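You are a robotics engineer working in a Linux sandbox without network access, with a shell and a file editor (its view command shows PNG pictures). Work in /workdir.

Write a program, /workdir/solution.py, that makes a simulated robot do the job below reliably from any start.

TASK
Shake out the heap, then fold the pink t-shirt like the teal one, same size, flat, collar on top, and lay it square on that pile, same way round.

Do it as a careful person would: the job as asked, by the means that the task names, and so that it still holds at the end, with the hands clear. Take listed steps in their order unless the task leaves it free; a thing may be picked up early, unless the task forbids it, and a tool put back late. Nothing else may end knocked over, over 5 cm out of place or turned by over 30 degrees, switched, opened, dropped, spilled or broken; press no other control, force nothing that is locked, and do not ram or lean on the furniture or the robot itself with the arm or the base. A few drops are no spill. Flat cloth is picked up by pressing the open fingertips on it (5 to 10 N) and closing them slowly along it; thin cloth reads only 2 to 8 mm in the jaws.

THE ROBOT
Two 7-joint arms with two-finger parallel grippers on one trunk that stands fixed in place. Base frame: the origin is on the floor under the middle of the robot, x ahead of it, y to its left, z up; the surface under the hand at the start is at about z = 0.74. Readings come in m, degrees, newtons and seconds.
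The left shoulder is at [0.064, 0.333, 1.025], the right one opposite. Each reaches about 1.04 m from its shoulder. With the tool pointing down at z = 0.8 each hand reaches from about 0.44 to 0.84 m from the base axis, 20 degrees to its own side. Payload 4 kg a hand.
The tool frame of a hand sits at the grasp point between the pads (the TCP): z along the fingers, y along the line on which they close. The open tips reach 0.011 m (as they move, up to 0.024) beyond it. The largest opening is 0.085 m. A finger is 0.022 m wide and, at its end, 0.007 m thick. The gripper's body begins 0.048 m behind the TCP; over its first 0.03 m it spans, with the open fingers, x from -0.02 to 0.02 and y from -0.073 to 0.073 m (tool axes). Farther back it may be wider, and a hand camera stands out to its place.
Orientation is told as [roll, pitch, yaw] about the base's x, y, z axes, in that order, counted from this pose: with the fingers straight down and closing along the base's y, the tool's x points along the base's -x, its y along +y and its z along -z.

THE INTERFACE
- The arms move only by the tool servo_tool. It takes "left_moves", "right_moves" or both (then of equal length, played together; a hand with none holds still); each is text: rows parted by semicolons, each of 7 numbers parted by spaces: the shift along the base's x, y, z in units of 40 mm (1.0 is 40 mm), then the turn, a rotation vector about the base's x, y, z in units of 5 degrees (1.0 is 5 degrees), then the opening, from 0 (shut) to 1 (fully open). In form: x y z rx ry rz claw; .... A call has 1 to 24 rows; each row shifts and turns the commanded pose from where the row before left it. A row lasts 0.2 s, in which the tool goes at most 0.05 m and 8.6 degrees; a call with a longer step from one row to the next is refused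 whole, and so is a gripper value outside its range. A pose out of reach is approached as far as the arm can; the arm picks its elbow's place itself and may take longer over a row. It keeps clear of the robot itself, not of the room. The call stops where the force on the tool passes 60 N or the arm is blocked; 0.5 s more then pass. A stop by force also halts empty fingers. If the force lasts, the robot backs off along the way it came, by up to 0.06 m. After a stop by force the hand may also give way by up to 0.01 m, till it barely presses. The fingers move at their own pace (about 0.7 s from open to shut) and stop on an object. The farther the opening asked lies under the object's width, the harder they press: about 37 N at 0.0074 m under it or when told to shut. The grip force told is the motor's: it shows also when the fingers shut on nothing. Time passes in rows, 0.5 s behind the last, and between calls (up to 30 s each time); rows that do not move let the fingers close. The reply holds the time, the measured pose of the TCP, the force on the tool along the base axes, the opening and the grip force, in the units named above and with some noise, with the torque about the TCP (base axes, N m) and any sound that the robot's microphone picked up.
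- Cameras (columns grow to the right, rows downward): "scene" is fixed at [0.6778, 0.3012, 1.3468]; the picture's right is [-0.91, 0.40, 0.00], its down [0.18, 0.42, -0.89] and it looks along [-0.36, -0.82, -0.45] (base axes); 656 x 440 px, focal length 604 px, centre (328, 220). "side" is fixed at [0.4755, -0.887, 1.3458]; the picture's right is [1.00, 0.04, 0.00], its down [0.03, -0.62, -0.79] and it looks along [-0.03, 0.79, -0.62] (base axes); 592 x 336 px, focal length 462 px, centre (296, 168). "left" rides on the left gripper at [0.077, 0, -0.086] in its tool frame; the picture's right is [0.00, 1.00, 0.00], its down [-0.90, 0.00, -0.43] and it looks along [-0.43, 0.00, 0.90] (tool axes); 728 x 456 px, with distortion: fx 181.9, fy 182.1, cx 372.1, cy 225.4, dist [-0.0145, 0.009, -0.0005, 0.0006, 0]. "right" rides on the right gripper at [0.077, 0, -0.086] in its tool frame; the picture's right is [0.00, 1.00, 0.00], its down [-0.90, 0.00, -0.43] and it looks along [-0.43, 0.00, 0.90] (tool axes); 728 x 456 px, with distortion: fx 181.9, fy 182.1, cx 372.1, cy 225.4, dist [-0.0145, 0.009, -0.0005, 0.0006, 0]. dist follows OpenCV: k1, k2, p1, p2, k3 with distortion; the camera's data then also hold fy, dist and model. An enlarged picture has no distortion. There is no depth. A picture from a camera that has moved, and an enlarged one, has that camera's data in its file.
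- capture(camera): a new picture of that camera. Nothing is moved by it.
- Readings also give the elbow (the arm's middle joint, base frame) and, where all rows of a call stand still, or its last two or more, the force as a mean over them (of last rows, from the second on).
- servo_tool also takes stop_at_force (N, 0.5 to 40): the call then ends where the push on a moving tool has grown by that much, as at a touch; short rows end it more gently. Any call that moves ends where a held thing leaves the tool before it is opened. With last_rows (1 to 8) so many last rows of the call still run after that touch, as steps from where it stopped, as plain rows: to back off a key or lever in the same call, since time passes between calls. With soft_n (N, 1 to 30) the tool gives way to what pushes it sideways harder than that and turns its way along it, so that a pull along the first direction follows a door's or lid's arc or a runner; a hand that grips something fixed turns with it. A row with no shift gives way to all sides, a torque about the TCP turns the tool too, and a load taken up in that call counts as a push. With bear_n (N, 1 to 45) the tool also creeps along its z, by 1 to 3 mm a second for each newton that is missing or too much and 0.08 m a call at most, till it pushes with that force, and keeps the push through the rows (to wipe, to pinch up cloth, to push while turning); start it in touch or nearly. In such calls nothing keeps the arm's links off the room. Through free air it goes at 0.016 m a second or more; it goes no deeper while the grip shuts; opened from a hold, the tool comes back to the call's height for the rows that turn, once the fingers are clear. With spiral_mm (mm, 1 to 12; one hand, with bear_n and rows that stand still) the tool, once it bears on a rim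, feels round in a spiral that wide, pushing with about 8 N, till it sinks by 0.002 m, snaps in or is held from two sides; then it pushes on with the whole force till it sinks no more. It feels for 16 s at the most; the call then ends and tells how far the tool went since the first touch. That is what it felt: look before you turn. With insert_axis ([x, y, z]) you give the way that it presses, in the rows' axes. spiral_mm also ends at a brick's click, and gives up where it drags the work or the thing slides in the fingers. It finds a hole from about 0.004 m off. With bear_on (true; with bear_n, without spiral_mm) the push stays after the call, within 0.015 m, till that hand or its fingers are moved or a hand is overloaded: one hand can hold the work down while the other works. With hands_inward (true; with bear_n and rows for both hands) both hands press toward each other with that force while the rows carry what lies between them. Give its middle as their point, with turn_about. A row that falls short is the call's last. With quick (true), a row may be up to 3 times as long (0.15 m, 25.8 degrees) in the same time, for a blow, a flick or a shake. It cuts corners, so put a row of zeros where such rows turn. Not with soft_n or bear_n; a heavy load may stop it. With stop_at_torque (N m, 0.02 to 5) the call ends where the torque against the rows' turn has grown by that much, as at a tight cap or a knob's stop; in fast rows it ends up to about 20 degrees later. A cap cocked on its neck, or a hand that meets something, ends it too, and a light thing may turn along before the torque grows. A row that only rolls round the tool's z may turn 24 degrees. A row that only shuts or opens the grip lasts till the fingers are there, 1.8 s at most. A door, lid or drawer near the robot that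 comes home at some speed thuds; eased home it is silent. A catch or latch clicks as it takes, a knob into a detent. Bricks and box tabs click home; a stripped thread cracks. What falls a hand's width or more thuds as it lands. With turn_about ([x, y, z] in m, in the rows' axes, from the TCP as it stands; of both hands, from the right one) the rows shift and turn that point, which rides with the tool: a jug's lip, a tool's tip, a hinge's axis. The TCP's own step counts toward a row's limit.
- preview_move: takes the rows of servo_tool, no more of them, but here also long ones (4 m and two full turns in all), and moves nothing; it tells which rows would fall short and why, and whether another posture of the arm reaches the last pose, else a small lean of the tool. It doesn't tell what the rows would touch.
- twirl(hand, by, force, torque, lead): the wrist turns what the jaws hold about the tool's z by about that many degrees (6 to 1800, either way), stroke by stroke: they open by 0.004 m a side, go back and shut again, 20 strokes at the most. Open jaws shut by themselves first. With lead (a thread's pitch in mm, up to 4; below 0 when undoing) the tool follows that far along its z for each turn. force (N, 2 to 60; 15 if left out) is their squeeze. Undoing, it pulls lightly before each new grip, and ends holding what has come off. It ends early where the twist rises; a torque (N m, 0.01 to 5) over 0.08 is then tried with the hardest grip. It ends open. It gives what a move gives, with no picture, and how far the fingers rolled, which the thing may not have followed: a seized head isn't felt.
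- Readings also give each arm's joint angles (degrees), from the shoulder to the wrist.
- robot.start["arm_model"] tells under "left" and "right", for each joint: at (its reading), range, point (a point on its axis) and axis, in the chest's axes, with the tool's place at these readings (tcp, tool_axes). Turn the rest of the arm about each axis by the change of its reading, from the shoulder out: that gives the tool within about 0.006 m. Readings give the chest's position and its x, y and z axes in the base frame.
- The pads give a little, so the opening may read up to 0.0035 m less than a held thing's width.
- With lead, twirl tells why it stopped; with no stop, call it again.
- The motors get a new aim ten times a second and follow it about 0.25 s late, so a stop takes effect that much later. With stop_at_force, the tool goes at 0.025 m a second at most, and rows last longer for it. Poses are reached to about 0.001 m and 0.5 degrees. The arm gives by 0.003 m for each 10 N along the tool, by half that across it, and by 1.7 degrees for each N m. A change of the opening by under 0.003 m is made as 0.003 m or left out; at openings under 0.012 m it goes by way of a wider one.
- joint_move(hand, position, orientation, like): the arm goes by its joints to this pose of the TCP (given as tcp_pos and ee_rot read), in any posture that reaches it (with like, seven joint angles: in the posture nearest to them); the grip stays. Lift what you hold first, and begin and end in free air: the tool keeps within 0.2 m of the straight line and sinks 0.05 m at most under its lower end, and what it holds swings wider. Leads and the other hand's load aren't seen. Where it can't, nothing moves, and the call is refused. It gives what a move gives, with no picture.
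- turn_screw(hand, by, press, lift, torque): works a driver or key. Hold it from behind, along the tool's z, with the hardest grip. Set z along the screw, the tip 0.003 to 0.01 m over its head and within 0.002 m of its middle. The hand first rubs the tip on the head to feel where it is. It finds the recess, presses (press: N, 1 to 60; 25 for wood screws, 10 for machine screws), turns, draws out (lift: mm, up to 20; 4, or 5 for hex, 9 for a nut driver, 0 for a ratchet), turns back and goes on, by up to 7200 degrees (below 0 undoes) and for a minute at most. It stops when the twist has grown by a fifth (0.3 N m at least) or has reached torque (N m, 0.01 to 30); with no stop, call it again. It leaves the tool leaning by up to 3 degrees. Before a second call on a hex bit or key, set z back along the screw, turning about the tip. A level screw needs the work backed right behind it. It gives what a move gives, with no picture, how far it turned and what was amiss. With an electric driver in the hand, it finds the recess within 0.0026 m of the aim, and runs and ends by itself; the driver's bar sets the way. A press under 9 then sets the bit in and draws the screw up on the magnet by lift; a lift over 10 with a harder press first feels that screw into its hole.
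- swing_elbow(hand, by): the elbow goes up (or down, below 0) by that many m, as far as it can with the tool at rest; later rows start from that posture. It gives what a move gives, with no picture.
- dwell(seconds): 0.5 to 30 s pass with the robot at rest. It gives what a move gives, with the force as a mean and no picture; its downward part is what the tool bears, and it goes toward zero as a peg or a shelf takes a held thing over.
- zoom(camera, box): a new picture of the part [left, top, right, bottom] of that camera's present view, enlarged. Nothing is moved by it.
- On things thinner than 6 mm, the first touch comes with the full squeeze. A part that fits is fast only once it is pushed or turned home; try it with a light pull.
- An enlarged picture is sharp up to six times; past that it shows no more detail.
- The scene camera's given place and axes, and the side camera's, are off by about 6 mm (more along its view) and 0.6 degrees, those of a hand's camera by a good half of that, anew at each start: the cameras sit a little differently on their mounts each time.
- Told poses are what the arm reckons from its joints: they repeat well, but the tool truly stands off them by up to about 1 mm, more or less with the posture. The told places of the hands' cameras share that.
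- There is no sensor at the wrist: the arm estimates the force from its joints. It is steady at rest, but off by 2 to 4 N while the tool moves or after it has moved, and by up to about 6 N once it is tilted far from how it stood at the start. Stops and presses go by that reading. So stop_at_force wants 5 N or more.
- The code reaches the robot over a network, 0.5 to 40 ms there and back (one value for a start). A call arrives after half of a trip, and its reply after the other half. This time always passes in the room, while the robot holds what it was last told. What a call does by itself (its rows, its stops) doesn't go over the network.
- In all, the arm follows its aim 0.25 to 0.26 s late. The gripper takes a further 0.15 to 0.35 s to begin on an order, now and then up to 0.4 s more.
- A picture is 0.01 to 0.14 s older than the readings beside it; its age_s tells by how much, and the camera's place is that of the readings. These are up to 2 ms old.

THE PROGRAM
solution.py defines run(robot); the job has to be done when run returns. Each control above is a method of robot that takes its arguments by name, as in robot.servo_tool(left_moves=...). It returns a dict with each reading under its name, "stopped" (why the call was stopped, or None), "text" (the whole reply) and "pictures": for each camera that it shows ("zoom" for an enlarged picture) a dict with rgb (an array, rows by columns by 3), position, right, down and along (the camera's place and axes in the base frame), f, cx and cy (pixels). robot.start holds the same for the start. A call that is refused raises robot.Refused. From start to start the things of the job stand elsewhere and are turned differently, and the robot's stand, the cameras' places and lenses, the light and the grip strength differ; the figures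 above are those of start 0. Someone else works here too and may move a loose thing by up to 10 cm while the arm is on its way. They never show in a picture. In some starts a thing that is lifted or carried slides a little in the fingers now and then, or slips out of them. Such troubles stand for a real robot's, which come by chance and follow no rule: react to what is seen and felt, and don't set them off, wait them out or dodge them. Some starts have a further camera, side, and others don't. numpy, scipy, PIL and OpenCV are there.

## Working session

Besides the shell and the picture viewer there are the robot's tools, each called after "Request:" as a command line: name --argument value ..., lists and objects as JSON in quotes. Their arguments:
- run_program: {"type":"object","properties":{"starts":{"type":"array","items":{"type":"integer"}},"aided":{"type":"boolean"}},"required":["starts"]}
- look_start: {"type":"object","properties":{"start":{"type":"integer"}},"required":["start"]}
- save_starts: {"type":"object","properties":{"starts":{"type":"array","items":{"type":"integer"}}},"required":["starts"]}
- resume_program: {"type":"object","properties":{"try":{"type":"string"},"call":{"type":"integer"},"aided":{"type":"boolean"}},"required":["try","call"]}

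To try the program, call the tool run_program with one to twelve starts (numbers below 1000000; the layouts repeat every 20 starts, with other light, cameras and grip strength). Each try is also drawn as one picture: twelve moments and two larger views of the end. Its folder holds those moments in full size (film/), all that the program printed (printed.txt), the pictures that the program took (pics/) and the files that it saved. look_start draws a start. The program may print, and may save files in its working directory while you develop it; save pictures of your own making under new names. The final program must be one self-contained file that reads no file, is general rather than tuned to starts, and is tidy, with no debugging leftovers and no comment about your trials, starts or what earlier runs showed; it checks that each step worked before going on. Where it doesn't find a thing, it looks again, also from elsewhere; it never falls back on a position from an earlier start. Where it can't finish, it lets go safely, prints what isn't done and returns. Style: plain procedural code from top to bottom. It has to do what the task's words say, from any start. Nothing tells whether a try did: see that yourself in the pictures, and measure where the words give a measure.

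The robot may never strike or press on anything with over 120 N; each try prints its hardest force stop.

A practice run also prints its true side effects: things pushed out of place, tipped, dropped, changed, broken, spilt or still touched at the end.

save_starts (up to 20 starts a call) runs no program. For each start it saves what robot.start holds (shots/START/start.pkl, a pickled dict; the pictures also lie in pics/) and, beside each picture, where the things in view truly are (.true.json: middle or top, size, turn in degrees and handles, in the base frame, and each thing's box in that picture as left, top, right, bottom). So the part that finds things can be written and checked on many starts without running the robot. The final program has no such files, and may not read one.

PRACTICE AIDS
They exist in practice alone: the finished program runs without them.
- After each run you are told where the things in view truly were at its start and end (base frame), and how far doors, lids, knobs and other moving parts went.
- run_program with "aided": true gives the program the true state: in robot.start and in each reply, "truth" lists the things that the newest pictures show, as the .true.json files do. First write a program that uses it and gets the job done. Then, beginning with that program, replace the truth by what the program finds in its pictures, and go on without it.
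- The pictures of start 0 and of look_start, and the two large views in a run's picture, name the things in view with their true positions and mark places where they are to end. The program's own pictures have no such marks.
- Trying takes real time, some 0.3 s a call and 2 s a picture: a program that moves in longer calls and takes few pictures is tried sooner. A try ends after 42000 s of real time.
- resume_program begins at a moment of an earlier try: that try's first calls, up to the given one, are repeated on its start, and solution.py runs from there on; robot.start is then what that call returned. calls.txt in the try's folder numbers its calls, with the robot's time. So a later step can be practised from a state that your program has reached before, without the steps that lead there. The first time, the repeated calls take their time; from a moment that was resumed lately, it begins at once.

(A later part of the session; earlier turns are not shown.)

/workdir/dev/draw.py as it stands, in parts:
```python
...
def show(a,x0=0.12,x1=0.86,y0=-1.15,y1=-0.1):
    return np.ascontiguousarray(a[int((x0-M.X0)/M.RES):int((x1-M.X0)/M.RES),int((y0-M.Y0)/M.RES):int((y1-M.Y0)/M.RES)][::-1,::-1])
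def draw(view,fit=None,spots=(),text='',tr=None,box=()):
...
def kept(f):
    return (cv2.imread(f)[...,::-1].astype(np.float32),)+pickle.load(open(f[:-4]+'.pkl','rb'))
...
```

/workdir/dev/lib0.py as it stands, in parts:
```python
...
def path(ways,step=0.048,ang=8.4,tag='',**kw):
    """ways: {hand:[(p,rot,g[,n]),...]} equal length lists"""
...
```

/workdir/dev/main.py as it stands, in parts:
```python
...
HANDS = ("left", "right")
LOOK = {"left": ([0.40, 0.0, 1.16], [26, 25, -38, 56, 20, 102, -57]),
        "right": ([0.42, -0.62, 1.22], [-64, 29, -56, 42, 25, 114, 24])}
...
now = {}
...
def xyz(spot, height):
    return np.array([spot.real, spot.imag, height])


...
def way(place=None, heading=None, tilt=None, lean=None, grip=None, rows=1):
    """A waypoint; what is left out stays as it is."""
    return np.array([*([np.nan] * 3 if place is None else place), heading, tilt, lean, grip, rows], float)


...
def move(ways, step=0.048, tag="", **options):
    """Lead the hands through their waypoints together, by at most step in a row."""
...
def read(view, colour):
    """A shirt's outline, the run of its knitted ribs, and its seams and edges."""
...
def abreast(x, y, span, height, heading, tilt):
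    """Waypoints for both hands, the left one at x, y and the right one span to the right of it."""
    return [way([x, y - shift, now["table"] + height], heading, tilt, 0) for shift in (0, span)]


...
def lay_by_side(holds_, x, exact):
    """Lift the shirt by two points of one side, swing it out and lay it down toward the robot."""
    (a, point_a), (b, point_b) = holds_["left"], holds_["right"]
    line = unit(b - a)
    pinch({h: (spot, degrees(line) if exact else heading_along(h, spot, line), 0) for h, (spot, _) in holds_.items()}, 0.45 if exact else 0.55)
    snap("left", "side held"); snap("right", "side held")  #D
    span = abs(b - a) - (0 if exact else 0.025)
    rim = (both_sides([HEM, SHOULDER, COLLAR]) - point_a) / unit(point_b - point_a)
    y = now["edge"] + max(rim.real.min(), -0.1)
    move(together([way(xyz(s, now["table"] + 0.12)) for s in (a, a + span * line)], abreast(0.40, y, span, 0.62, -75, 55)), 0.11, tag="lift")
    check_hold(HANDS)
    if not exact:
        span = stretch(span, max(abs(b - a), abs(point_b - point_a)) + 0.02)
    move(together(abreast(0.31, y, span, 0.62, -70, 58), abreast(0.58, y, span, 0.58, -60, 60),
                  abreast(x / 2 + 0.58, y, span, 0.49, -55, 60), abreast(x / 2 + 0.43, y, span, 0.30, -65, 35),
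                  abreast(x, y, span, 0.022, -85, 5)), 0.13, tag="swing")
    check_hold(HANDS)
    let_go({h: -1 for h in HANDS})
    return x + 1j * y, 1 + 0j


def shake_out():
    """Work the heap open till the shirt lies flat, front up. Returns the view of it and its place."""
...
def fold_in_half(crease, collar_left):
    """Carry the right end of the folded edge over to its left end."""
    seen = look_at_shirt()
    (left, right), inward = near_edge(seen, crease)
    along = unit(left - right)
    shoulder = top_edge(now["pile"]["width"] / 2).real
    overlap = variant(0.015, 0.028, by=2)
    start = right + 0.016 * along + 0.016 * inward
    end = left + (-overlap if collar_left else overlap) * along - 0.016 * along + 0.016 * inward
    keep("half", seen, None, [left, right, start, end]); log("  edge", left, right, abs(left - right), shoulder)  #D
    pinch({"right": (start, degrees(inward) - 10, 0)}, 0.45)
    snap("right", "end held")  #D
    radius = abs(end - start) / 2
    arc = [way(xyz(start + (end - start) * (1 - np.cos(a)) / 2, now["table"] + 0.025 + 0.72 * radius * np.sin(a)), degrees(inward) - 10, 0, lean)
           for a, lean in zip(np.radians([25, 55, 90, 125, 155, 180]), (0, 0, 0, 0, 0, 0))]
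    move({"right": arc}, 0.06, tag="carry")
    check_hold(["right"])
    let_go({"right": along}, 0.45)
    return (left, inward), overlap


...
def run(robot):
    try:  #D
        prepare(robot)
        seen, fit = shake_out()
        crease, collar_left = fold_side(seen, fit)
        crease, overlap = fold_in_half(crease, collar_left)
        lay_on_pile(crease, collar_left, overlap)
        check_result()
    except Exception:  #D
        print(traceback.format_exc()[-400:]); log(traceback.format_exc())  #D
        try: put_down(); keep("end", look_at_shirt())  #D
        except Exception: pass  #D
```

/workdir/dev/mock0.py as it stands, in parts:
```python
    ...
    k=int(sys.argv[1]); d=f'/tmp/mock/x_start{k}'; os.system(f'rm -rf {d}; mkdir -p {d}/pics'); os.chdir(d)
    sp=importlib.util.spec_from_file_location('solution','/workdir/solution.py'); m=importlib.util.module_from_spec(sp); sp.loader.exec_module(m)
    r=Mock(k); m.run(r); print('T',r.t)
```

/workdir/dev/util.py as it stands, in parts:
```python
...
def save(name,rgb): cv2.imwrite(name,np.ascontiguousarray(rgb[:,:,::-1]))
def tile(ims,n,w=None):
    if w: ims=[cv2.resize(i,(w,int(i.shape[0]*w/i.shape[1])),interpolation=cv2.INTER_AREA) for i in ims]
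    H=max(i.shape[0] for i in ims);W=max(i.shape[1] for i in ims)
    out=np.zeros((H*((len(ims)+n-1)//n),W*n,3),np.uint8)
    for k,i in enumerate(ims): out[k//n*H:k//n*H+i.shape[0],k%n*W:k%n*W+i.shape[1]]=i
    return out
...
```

View /tmp/mock/flatL_start0/film.png

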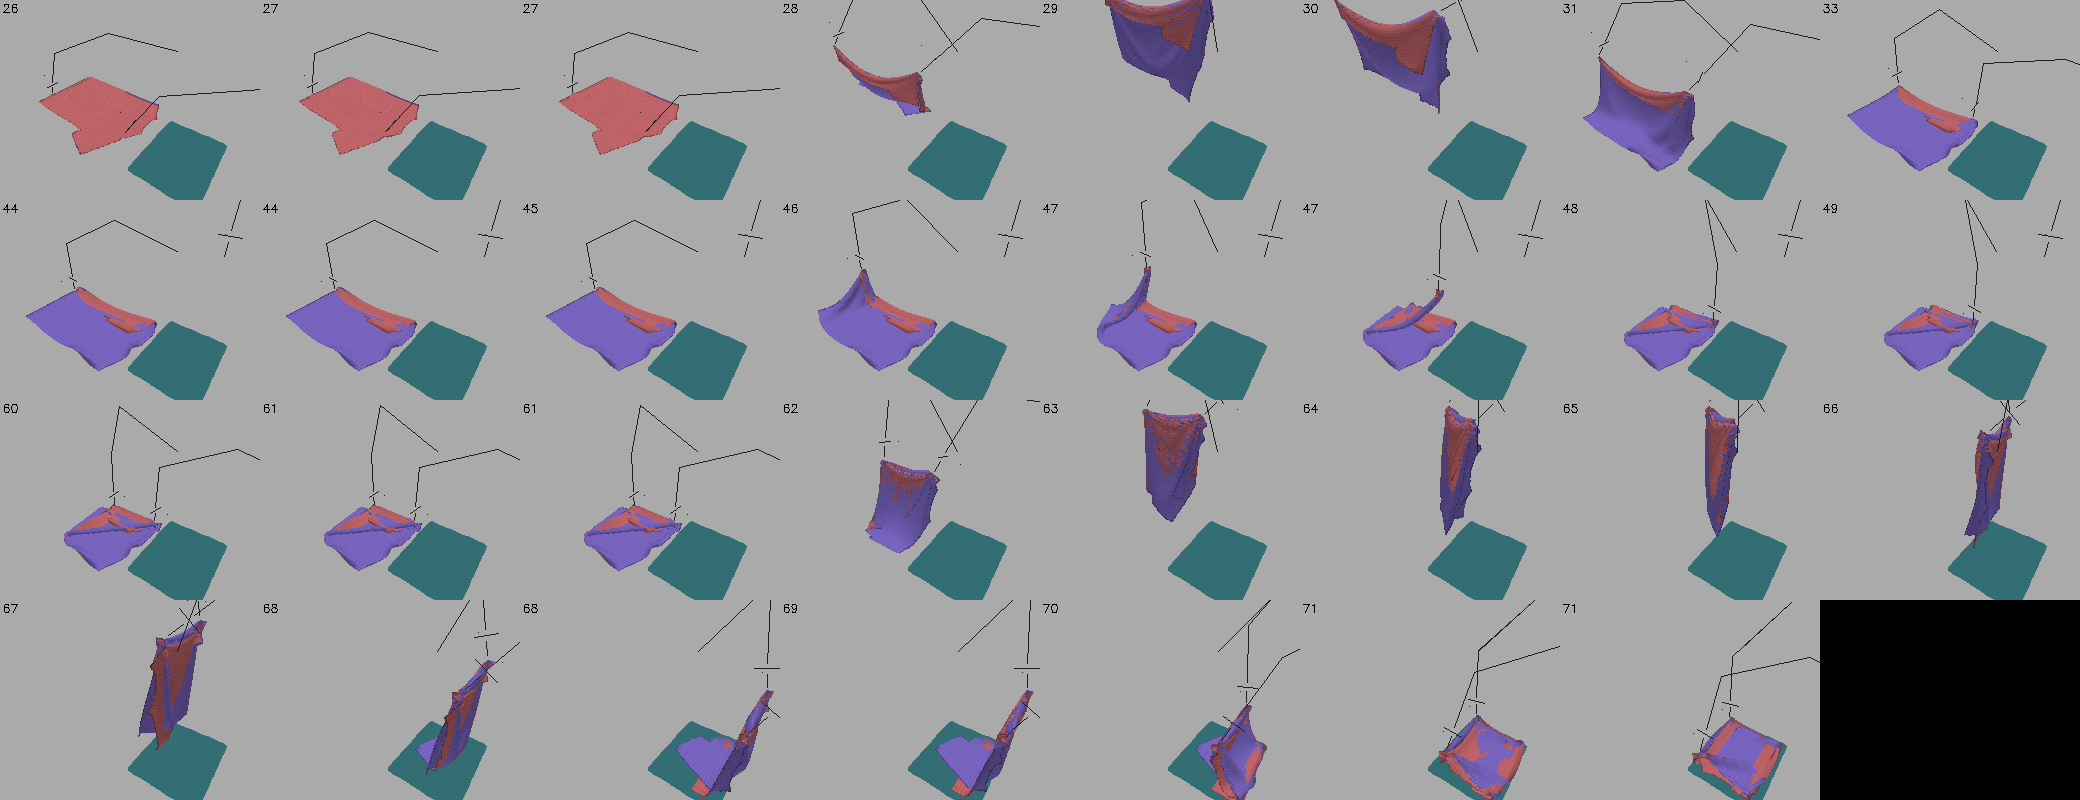

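```bash
cd /workdir; python3 dev/draw.py 4 /tmp/mock/flatL_start0 /tmp/mock/flatR_start1; grep -v "^ *pic" /tmp/mock/flatL_start0/log.txt | cut -c1-150 | sed -n '/fold_side/,$p' | head -90
```

```text
  kept 03_fold_side area 0.295 {}
[over 6r] real 3 sim 24.4 (+2.3)  
     l:[ 0.582 -0.317  0.791] F[0. 0. 0.] w0.038250000000000006 g0 q[32, 80, -57, 34, 42, 52, 28] [-83.  31.   0.] 
     r:[ 0.579 -0.928  0.791] F[0. 0. 0.] w0.038250000000000006 g0 q[-48, 72, -20, 34, 39, 62, -57] [-86.  23.   0.]
[down 2r] real 0 sim 25.3 (+0.9)  
     l:[ 0.582 -0.317  0.763] F[0. 0. 0.] w0.038250000000000006 g0 q[32, 82, -56, 34, 42, 50, 29] [-83.  31.   0.] 
     r:[ 0.579 -0.928  0.763] F[0. 0. 0.] w0.038250000000000006 g0 q[-48, 75, -19, 34, 39, 60, -57] [-86.  22.   0.]
[shut 8r] real 3 sim 27.4 (+2.1)  
     l:[ 0.582 -0.317  0.767] F[-0.  -0.4 -0. ] w0.005 g0 q[32, 82, -56, 34, 42, 50, 29] [-83.  31.   0.] 
     r:[ 0.579 -0.928  0.767] F[0.  0.4 0. ] w0.005 g0 q[-48, 74, -19, 34, 39, 60, -57] [-86.  22.   0.]
[lift 7r] real 4 sim 29.4 (+2.0)  
     l:[ 0.396 -0.247  1.371] F[-0.  -0.3  0. ] w0.005 g0 q[23, 30, -70, 45, 30, 64, 3] [-75.  55.   0.] 
     r:[ 0.396 -0.854  1.371] F[ 0.   0.3 -0. ] w0.005 g0 q[-62, 15, -25, 55, 38, 65, -36] [-75.  55.   0.]
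   WARN SHELF right [ 0.65 -0.82  1.39]
[swing 11r] real 4 sim 32.5 (+3.1)  
     l:[ 0.41  -0.261  0.782] F[-0.  -0.3 -0. ] w0.005 g0 q[43, 70, -48, 50, 46, 69, 6] [-85.   5.   0.] 
     r:[ 0.41  -0.868  0.782] F[0.  0.3 0. ] w0.005 g0 q[-68, 60, -27, 65, 31, 58, -47] [-85.   5.   0.]
[let go 10r] real 1 sim 35.0 (+2.5)  
     l:[ 0.38  -0.261  0.952] F[0. 0. 0.] w0.0425 g0 q[47, 59, -51, 40, 41, 87, 8] [-85.   5.   0.] 
     r:[ 0.38  -0.868  0.952] F[0. 0. 0.] w0.0425 g0 q[-71, 48, -31, 57, 26, 77, -41] [-85.   5.   0.]
[lookout] real 0 sim 37.0 (+2.0)  
     l:[0.398 0.    1.18 ] F[0. 0. 0.] w0.0425 g0 q[26, 24, -38, 56, 20, 101, -57] [0. 5. 0.]
[ 1r] real 0 sim 37.7 (+0.7)  
     l:[0.398 0.    1.18 ] F[0. 0. 0.] w0.085 g0 q[26, 24, -38, 56, 20, 101, -57] [0. 5. 0.]
[lookout] real 0 sim 39.7 (+2.0)  
     r:[ 0.418 -0.62   1.24 ] F[0. 0. 0.] w0.0425 g0 q[-64, 29, -56, 42, 25, 114, 24] [0. 5. 0.]
[ 1r] real 0 sim 40.4 (+0.7)  
     r:[ 0.418 -0.62   1.24 ] F[0. 0. 0.] w0.085 g0 q[-64, 29, -56, 42, 25, 114, 24] [0. 5. 0.]
  kept 04_half area 0.243 {}
  edge (0.42-0.215j) (0.441-0.869j) 0.654 0.637
[over 5r] real 2 sim 42.0 (+1.5)  
     r:[ 0.457 -0.853  0.788] F[0. 0. 0.] w0.038250000000000006 g0 q[-67, 68, -42, 52, 41, 72, 26] [-8.  0.  0.]
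[down 2r] real 0 sim 42.9 (+0.9)  
     r:[ 0.457 -0.853  0.76 ] F[0. 0. 0.] w0.038250000000000006 g0 q[-67, 70, -41, 53, 41, 70, 25] [-8.  0.  0.]
[shut 8r] real 3 sim 45.0 (+2.1)  
     r:[ 0.457 -0.853  0.764] F[0. 0. 0.] w0.005 g0 q[-67, 69, -42, 53, 41, 70, 25] [-8.  0.  0.]
[carry 16r] real 6 sim 48.7 (+3.7)  
     r:[ 0.437 -0.245  0.785] F[0. 0. 0.] w0.005 g0 q[-13, 41, -38, 116, 42, 37, -61] [-8.  0.  0.]
[let go 10r] real 1 sim 51.2 (+2.5)  
     r:[ 0.436 -0.215  0.955] F[0. 0. 0.] w0.038250000000000006 g0 q[-21, 26, -53, 103, 23, 63, -49] [-8.  0.  0.]
[lookout] real 0 sim 53.2 (+2.0)  
     l:[0.398 0.    1.18 ] F[0. 0. 0.] w0.085 g0 q[26, 24, -38, 56, 20, 101, -57] [0. 5. 0.]
[lookout] real 0 sim 55.2 (+2.0)  
     r:[ 0.418 -0.62   1.24 ] F[0. 0. 0.] w0.038250000000000006 g0 q[-64, 29, -56, 42, 25, 114, 24] [0. 5. 0.]
[ 1r] real 0 sim 55.9 (+0.7)  
     r:[ 0.418 -0.62   1.24 ] F[0. 0. 0.] w0.085 g0 q[-64, 29, -56, 42, 25, 114, 24] [0. 5. 0.]
  kept 05_pile area 0.108 {}
  pile (0.567-0.033j) 1.023 0.376 0.29 -0.21 {}
  kept 06_lift area 0.133 {}
[over 6r] real 3 sim 58.0 (+2.2)  
     l:[ 0.415 -0.25   0.788] F[0. 0. 0.] w0.0425 g0 q[53, 67, -16, 43, 16, 72, -146] [81.  0.  0.] 
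     r:[ 0.431 -0.521  0.788] F[0. 0. 0.] w0.0425 g0 q[-64, 54, -60, 110, 59, 54, 67] [93.  0.  0.]
[down 2r] real 0 sim 58.9 (+0.9)  
     l:[ 0.415 -0.25   0.76 ] F[0. 0. 0.] w0.0425 g0 q[53, 69, -16, 44, 16, 69, -146] [81.  0.  0.] 
     r:[ 0.431 -0.521  0.76 ] F[0. 0. 0.] w0.0425 g0 q[-63, 57, -57, 111, 63, 52, 65] [93.  0.  0.]
[shut 8r] real 3 sim 61.0 (+2.1)  
     l:[ 0.415 -0.25   0.764] F[  1.2 -20.7   0. ] w0.005 g0 q[53, 68, -16, 44, 16, 70, -146] [81.  0.  0.] 
     r:[ 0.431 -0.521  0.764] F[-1.2 20.7 -0. ] w0.005 g0 q[-63, 56, -57, 111, 63, 52, 65] [93.  0.  0.]
  package 0.366 0.274 collar left True
[lift 12r] real 5 sim 64.8 (+3.8)  
     l:[ 0.602 -0.101  1.33 ] F[-14.3 -15.4   0. ] w0.005 g0 q[33, 24, -20, 45, 25, 63, -101] [ 47.  10. -50.] 
     r:[ 0.422 -0.313  1.335] F[14.3 15.4 -0. ] w0.005 g0 q[-81, 8, -91, 55, 3, 103, 41] [ 47.  20. -10.]
   WARN SHELF left [ 0.64 -0.02  1.39]
[over pile 6r] real 3 sim 66.8 (+1.9)  
     l:[ 0.664 -0.095  1.296] F[-21.   -0.4  -0. ] w0.005 g0 q[27, 24, -22, 61, 34, 41, -77] [  1.  50. -40.] 
     r:[ 0.399 -0.116  1.303] F[21.   0.4  0. ] w0.005 g0 q[-62, -12, -59, 71, -34, 93, -11] [ 1. 20. 25.]
[flap 8r] real 3 sim 68.9 (+2.2)  
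     l:[0.666 0.123 1.084] F[-21.   -0.4  -0. ] w0.005 g0 q[-20, 29, -47, 85, 8, 35, -30] [  1.  30. -30.] 
     r:[0.402 0.104 1.088] F[21.   0.4  0. ] w0.005 g0 q[-103, -38, -110, 67, -50, 93, -17] [ 1.  0. 15.]
   WARN GAP 0.032 [ 0.67 -0.16  0.83] [ 0.41 -0.17  0.83]
[panel 9r] real 4 sim 71.3 (+2.3)  
     l:[ 0.673 -0.164  0.825] F[-21.   -0.4  -0. ] w0.005 g0 q[41, 69, -15, 36, 35, 63, -51] [-6. 24.  3.] 
     r:[ 0.406 -0.17   0.827] F[21.   0.4  0. ] w0.005 g0 q[-120, -44, -115, 117, -56, 57, 36] [1. 0. 5.]
   WARN GAP 0.032 [ 0.67 -0.16  0.83] [ 0.41 -0.17  0.83]
[let go 10r] real 1 sim 73.8 (+2.5)  
     l:[ 0.671 -0.191  0.994] F[0. 0. 0.] w0.038250000000000006 g0 q[43, 57, -16, 35, 35, 65, -49] [-9. 32. -3.] 
     r:[ 0.407 -0.2    0.997] F[0. 0. 0.] w0.038250000000000006 g0 q[-111, -28, -99, 103, -34, 76, 22] [1. 0. 5.]
[lookout] real 0 sim 75.8 (+2.0)  
     l:[0.398 0.    1.18 ] F[0. 0. 0.] w0.038250000000000006 g0 q[26, 24, -38, 56, 20, 101, -57] [0. 5. 0.]
[ 1r] real 0 sim 76.5 (+0.7)  
     l:[0.398 0.    1.18 ] F[0. 0. 0.] w0.085 g0 q[26, 24, -38, 56, 20, 101, -57] [0. 5. 0.]
[lookout] real 0 sim 78.5 (+2.0)  
     r:[ 0.418 -0.62   1.24 ] F[0. 0. 0.] w0.038250000000000006 g0 q[-64, 29, -56, 42, 25, 114, 24] [0. 5. 0.]
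[ 1r] real 0 sim 79.2 (+0.7)  
     r:[ 0.418 -0.62   1.24 ] F[0. 0. 0.] w0.085 g0 q[-64, 29, -56, 42, 25, 114, 24] [0. 5. 0.]
  kept 07_result area 0.087 {}
  result (-0.011-0.013j) -1.023 0.332 0.284 0.927
```

View /workdir/view/a.png

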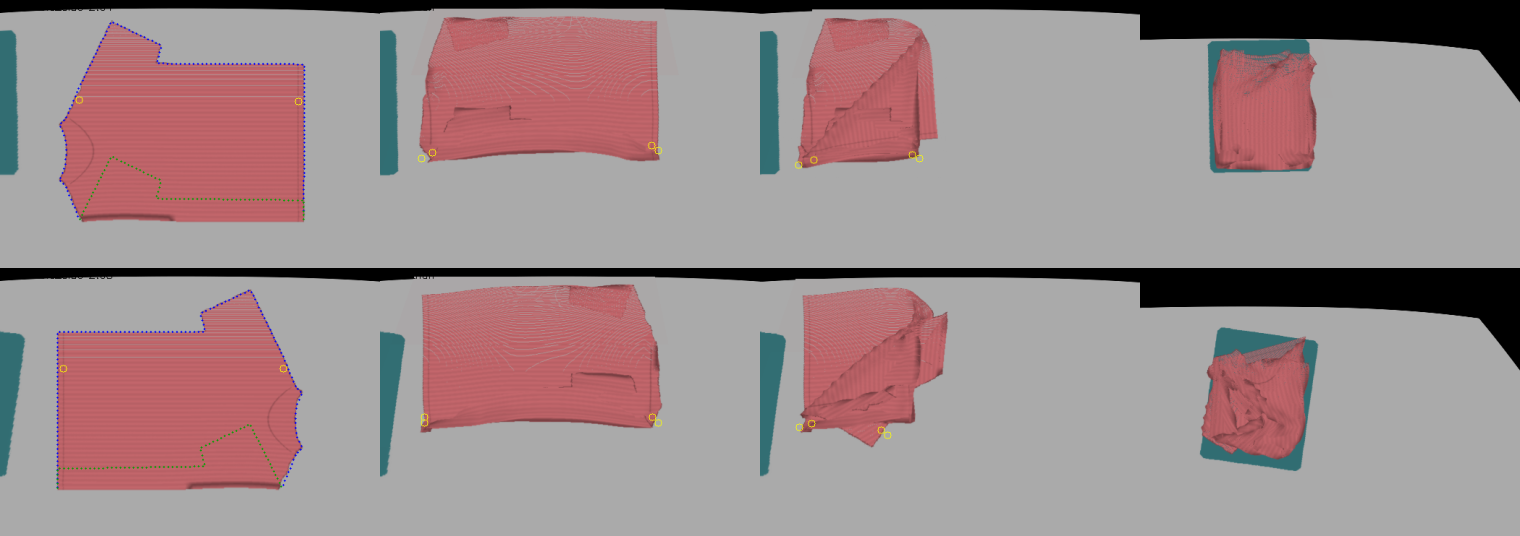

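```bash
cd /workdir; python3 - <<'EOF'
s=open('dev/main.py').read()
old=s[s.index("    arc = [way(xyz(start + (end"):s.index("    move({\"right\": arc}")]
new='''    arc = [way(xyz(start + (end - start) * share + out * inward, now["table"] + height))
           for share, out, height in ((0.05, 0.02, 0.11), (0.25, 0.08, 0.20), (0.5, 0.15, 0.22), (0.7, 0.15, 0.19), (0.88, 0.08, 0.11), (1, 0, 0.025))]
'''
s=s.replace(old,new).replace("    radius = abs(end - start) / 2\n","")
s=s.replace("abreast(0.58, y, span, 0.58, -60, 60)","abreast(0.56, y, span, 0.56, -60, 60)")
open('dev/main.py','w').write(s)
EOF
(timeout 570 python3 dev/mock.py 2 heap > /tmp/m0.txt 2>&1 &  timeout 570 python3 dev/mock.py 1 flatR > /tmp/m1.txt 2>&1; wait); cat /tmp/m0.txt /tmp/m1.txt; python3 dev/draw.py 4 /tmp/mock/heap_start2 /tmp/mock/flatR_start1; grep -h "real" runs/004_start0/log.txt | cut -c1-70 | head -30
```

```text
pile ((0.552-0.091j), np.complex128(0.9205048534524404+0.39073112848927377j))
result (-0.021-0.018j) 0 0.351 0.283
T 164.2640048137376 real 115.98622941970825
pile ((0.497-0.03j), np.complex128(0.9902680687415704-0.13917310096006544j))
2.6528467121313595 True 1.0
result (-0.028+0.007j) -1 0.344 0.284
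T 80.03003536267126 real 54.3731427192688
[jmove] real 16 sim 7.3 (+7.3)  
[jmove] real 18 sim 15.3 (+8.0)  
[over 0 1 8r] real 7 sim 17.4 (+2.1)  
[dwell] real 3 sim 18.5 (+1.1)  
[ 1r] real 2 sim 19.2 (+0.7)  
[touch 16r] real 8 sim 22.0 (+2.8) stopped in row 11 (right hand): the
[dwell] real 3 sim 23.1 (+1.1)  
[press 1r] real 2 sim 23.8 (+0.7)  
[press 1r] real 2 sim 24.5 (+0.7)  
[over 0 0.75 2r] real 3 sim 25.9 (+1.4)  
[dwell] real 2 sim 27.0 (+1.1)  
[ 1r] real 2 sim 27.7 (+0.7)  
[touch 16r] real 6 sim 29.9 (+2.2) stopped in row 8 (right hand): the 
[dwell] real 3 sim 31.0 (+1.1)  
[over 0 0.5 1r] real 3 sim 32.2 (+1.2)  
[dwell] real 3 sim 33.3 (+1.1)  
[ 1r] real 2 sim 34.0 (+0.7)  
[touch 16r] real 4 sim 35.8 (+1.8) stopped in row 6 (right hand): the 
[dwell] real 4 sim 36.9 (+1.1)  
[press 1r] real 2 sim 37.6 (+0.7)  
[press 1r] real 3 sim 38.3 (+0.7)  
[over 0 0.25 1r] real 4 sim 39.5 (+1.2)  
[dwell] real 3 sim 40.6 (+1.1)  
[ 1r] real 2 sim 41.5 (+0.9)  
[touch 16r] real 4 sim 43.2 (+1.7) stopped in row 6 (right hand): the 
[dwell] real 3 sim 44.3 (+1.1)  
[over 0 0.0 1r] real 3 sim 45.5 (+1.2)  
[dwell] real 2 sim 46.6 (+1.1)  
[ 1r] real 2 sim 47.3 (+0.7)  
[touch 16r] real 5 sim 49.0 (+1.7) stopped in row 6 (right hand): the 
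```

View /workdir/view/a.png

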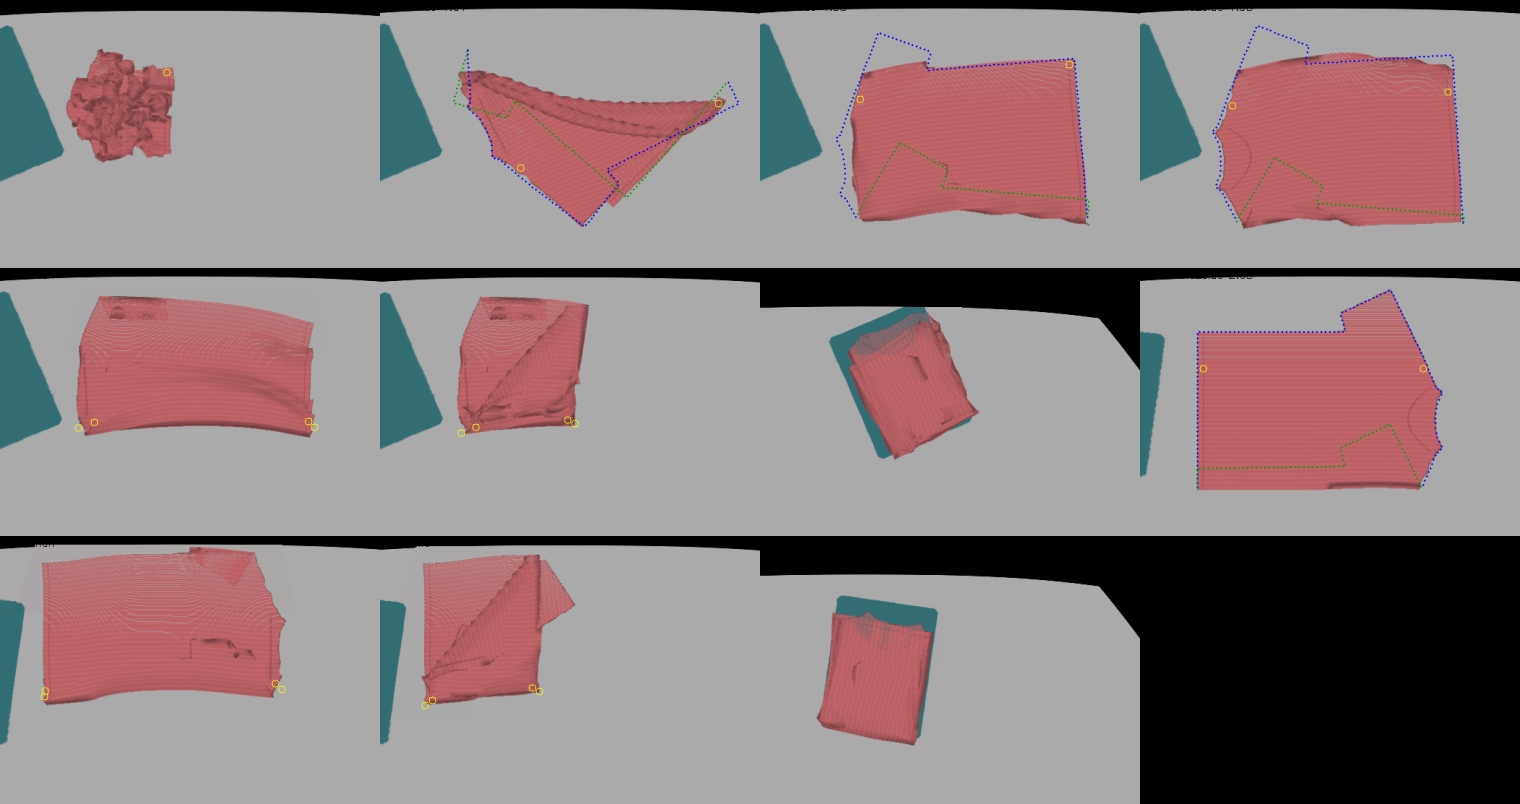

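```bash
cd /workdir; python3 - <<'EOF'
s=open('dev/main.py').read()
s=s.replace('''LOOK = {"left": ([0.40, 0.0, 1.16],''','''LOOK = {"left": ([0.44, 0.0, 1.17],''')
open('dev/main.py','w').write(s)
t=s.replace("        seen, fit = shake_out()\n","        print('clock', round(now['t0']) % 10000, round(time.time()) % 10000); return\n        seen, fit = shake_out()\n")
open('solution.py','w').write(t)
EOF
```

```text
(no output)
```

Request:
run_program --starts '[12,13]' --aided true

```text
start 12: the program ran to its end; ended at 42 s after 16 calls; force stops 0; side effects: none; picture: runs/006_start12/film.png
truly, at the start (base frame, m): pink t-shirt middle [0.555, -0.417, 0.783], its own corners (two of the hem, then the upper outer ends) [[0.443, -0.388, 0.742], [0.498, -0.421, 0.741], [0.525, -0.546, 0.751], [0.491, -0.462, 0.741]], the middle of its top edge [0.619, -0.459, 0.763], 13% lying open; folded teal t-shirt middle [0.455, -0.013, 0.769], turned -90.0 degrees; folded grey t-shirt middle [0.472, -0.009, 0.749], turned -92.0 degrees
truly, at the end (base frame, m): pink t-shirt middle [0.555, -0.417, 0.783], its own corners (two of the hem, then the upper outer ends) [[0.443, -0.388, 0.742], [0.498, -0.421, 0.741], [0.525, -0.546, 0.751], [0.491, -0.462, 0.741]], the middle of its top edge [0.619, -0.459, 0.763], 13% lying open; folded teal t-shirt middle [0.455, -0.013, 0.769], turned -90.0 degrees; folded grey t-shirt middle [0.472, -0.009, 0.749], turned -92.0 degrees
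clock 3413 3551

start 13: the program ran to its end; ended at 41 s after 16 calls; force stops 0; side effects: none; picture: runs/006_start13/film.png
truly, at the start (base frame, m): pink t-shirt middle [0.569, -0.419, 0.783], its own corners (two of the hem, then the upper outer ends) [[0.545, -0.306, 0.742], [0.54, -0.37, 0.741], [0.441, -0.45, 0.751], [0.501, -0.382, 0.741]], the middle of its top edge [0.56, -0.496, 0.763], 13% lying open; folded teal t-shirt middle [0.582, -0.086, 0.769], turned -84.0 degrees; folded grey t-shirt middle [0.596, -0.075, 0.749], turned -87.0 degrees
truly, at the end (base frame, m): pink t-shirt middle [0.569, -0.419, 0.783], its own corners (two of the hem, then the upper outer ends) [[0.545, -0.306, 0.742], [0.54, -0.37, 0.741], [0.441, -0.45, 0.751], [0.501, -0.382, 0.741]], the middle of its top edge [0.56, -0.496, 0.763], 13% lying open
clock 3413 3557
```

Request:
run_program --starts '[14]' --aided true

```text
start 14: the program ran to its end; ended at 41 s after 16 calls; force stops 0; side effects: none; picture: runs/007_start14/film.png
truly, at the start (base frame, m): pink t-shirt middle [0.556, -0.443, 0.783], its own corners (two of the hem, then the upper outer ends) [[0.618, -0.54, 0.742], [0.6, -0.478, 0.741], [0.665, -0.368, 0.751], [0.633, -0.453, 0.741]], the middle of its top edge [0.536, -0.368, 0.763], 13% lying open; folded teal t-shirt middle [0.557, -0.047, 0.769], turned -70.0 degrees; folded grey t-shirt middle [0.567, -0.041, 0.749], turned -73.0 degrees
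truly, at the end (base frame, m): pink t-shirt middle [0.556, -0.443, 0.783], its own corners (two of the hem, then the upper outer ends) [[0.618, -0.54, 0.742], [0.6, -0.478, 0.741], [0.665, -0.368, 0.751], [0.633, -0.453, 0.741]], the middle of its top edge [0.536, -0.368, 0.763], 13% lying open; folded teal t-shirt middle [0.557, -0.047, 0.769], turned -70.0 degrees
clock 3603 3687
```

```bash
cd /workdir; grep -v "^ *pic" runs/006_start13/log.txt | cut -c1-190; grep -h "felt\|  pile" runs/006_start12/log.txt runs/007_start14/log.txt | cut -c1-160; python3 - <<'EOF'
import sys; sys.path.insert(0,'dev')
import util,draw,glob,numpy as np
ims=[]
for r in ['runs/006_start12','runs/006_start13','runs/007_start14']:
    f=sorted(glob.glob(r+'/v*pile.png'))[-1]
    v=draw.kept(f)[0]; ims.append(draw.show(np.clip(v*1.6,0,255).astype(np.uint8),0.2,0.86,-0.33,0.25))
import cv2
util.save('view/a.png',util.tile([cv2.resize(i,None,fx=1.8,fy=1.8) for i in ims],3))
EOF
```

```text
[lookout] real 29 sim 10.4 (+10.4)  
     l:[0.438, -0.0001, 1.1897] F[-0.1, -0.1, 0.2] w0.0851 g0.0 q[30, 28, -29, 46, 18, 105, -51] [0. 5. 0.]
[lookout] real 27 sim 19.3 (+8.9)  
     r:[0.418, -0.6201, 1.2394] F[2.1, 1.6, -0.6] w0.0851 g0.0 q[-62, 28, -51, 42, 22, 114, 25] [0. 5. 0.]
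  kept 01_pile area 0.092 {'name': 'pink t-shirt', 'centre': [0.569, -0.419, 0.783], 'corners': [[0.434, -0.459, 0.746], [0.547, -0.547, 0.771], [0.672, -0.351, 0.822], [0.564, -0.27, 0.748]
  pile (0.578-0.081j) 6.52 0.351 0.278 -0.26 {}
[feel 5r] real 11 sim 21.7 (+2.4)  
     r:[0.4199, -0.8493, 0.8198] F[-0.6, 1.4, 1.3] w0.0 g27.5 q[-68, 60, -31, 58, 28, 69, -15] [-55.   0.   0.]
[feel 1r] real 7 sim 23.6 (+1.9)  
     r:[0.4203, -0.8493, 0.7841] F[-1.7, 1.8, 0.2] w0.0 g27.2 q[-68, 62, -30, 60, 29, 65, -16] [-55.   0.   0.]
[feel 24r] real 11 sim 27.0 (+3.4) stopped in row 14 (right hand): the force on the tool changed by as much as was asked; the commanded pose now lies on the row's line, as far along as the t
     r:[0.4201, -0.8499, 0.7639] F[-0.7, 0.6, 1.3] w0.0 g27.8 q[-67, 64, -29, 60, 29, 63, -16] [-55.   0.   0.]
     SHORT 0.024 ["stopped in row 14 (right hand): the force on the tool changed by as much as was asked; the commanded pose now lies on the row's line, as far along as the tool got"]
  felt 0.74 1.1
[feel 2r] real 4 sim 28.0 (+1.0)  
     r:[0.4202, -0.8499, 0.9579] F[-1.6, 1.3, -0.2] w0.0 g27.3 q[-66, 53, -32, 46, 25, 87, -11] [-55.  -0.   0.]
[feel 4r] real 4 sim 29.4 (+1.4)  
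     l:[0.5282, -0.0823, 0.8614] F[0.3, -0.2, 0.6] w0.0 g31.3 q[28, 56, -33, 59, 28, 72, -15] [-42.   0.   0.]
[feel 1r] real 4 sim 31.3 (+1.9)  
     l:[0.5277, -0.081, 0.8246] F[-1.0, 0.1, 2.1] w0.0 g31.3 q[28, 58, -32, 62, 29, 67, -16] [-42.   0.   0.]
[feel 24r] real 18 sim 35.1 (+3.8) stopped in row 16 (left hand): the force on the tool changed by as much as was asked; the commanded pose now lies on the row's line, as far along as the to
     l:[0.528, -0.0814, 0.8016] F[-1.2, 1.1, 2.0] w0.0 g29.1 q[28, 60, -31, 63, 29, 65, -17] [-42.   0.   0.]
     SHORT 0.022 ["stopped in row 16 (left hand): the force on the tool changed by as much as was asked; the commanded pose now lies on the row's line, as far along as the tool got"]
  felt 0.778 -0.1
[feel 2r] real 8 sim 36.2 (+1.1)  
     l:[0.5272, -0.0805, 0.9994] F[0.7, 0.7, -0.4] w0.0 g31.0 q[32, 49, -27, 44, 20, 90, -9] [-42.   0.   0.]
[lookout] real 10 sim 39.1 (+2.9)  
     l:[0.4381, -0.0001, 1.1899] F[1.3, -0.1, -0.2] w0.0 g31.0 q[30, 28, -29, 46, 18, 105, -50] [0. 5. 0.]
[ 1r] real 6 sim 40.8 (+1.7)  
     l:[0.438, -0.0, 1.1901] F[1.3, 0.0, -0.3] w0.0851 g0.1 q[30, 28, -29, 46, 18, 105, -50] [0. 5. 0.]
  kept 02_pile area 0.092 {'name': 'pink t-shirt', 'centre': [0.569, -0.419, 0.783], 'corners': [[0.434, -0.459, 0.746], [0.547, -0.547, 0.771], [0.672, -0.351, 0.822], [0.564, -0.27, 0.748]
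  pile (0.578-0.081j) 6.34 0.352 0.278 -0.26 {}
  pile (0.46-0.013j) 0.0 0.348 0.274 -0.2 {'name': 'folded teal t-shirt', 'centre': [0.455, -0.013, 0.769], 'size': [0.286, 0.372, 0.02], 'yaw': -90.0, 'tilt': 
  felt 0.74 -1.8
  felt 0.778 -1.6
  pile (0.459-0.013j) 0.0 0.35 0.274 -0.2 {'name': 'folded teal t-shirt', 'centre': [0.455, -0.013, 0.769], 'size': [0.286, 0.372, 0.02], 'yaw': -90.0, 'tilt': 
  pile (0.555-0.052j) 20.556 0.342 0.27 -0.258 {'name': 'folded teal t-shirt', 'centre': [0.557, -0.047, 0.769], 'size': [0.286, 0.372, 0.02], 'yaw': -70.0, 'ti
  felt 0.74 0.9
  felt 0.778 0.5
  pile (0.555-0.052j) 20.556 0.342 0.27 -0.258 {'name': 'folded teal t-shirt', 'centre': [0.557, -0.047, 0.769], 'size': [0.286, 0.372, 0.02], 'yaw': -70.0, 'ti
```

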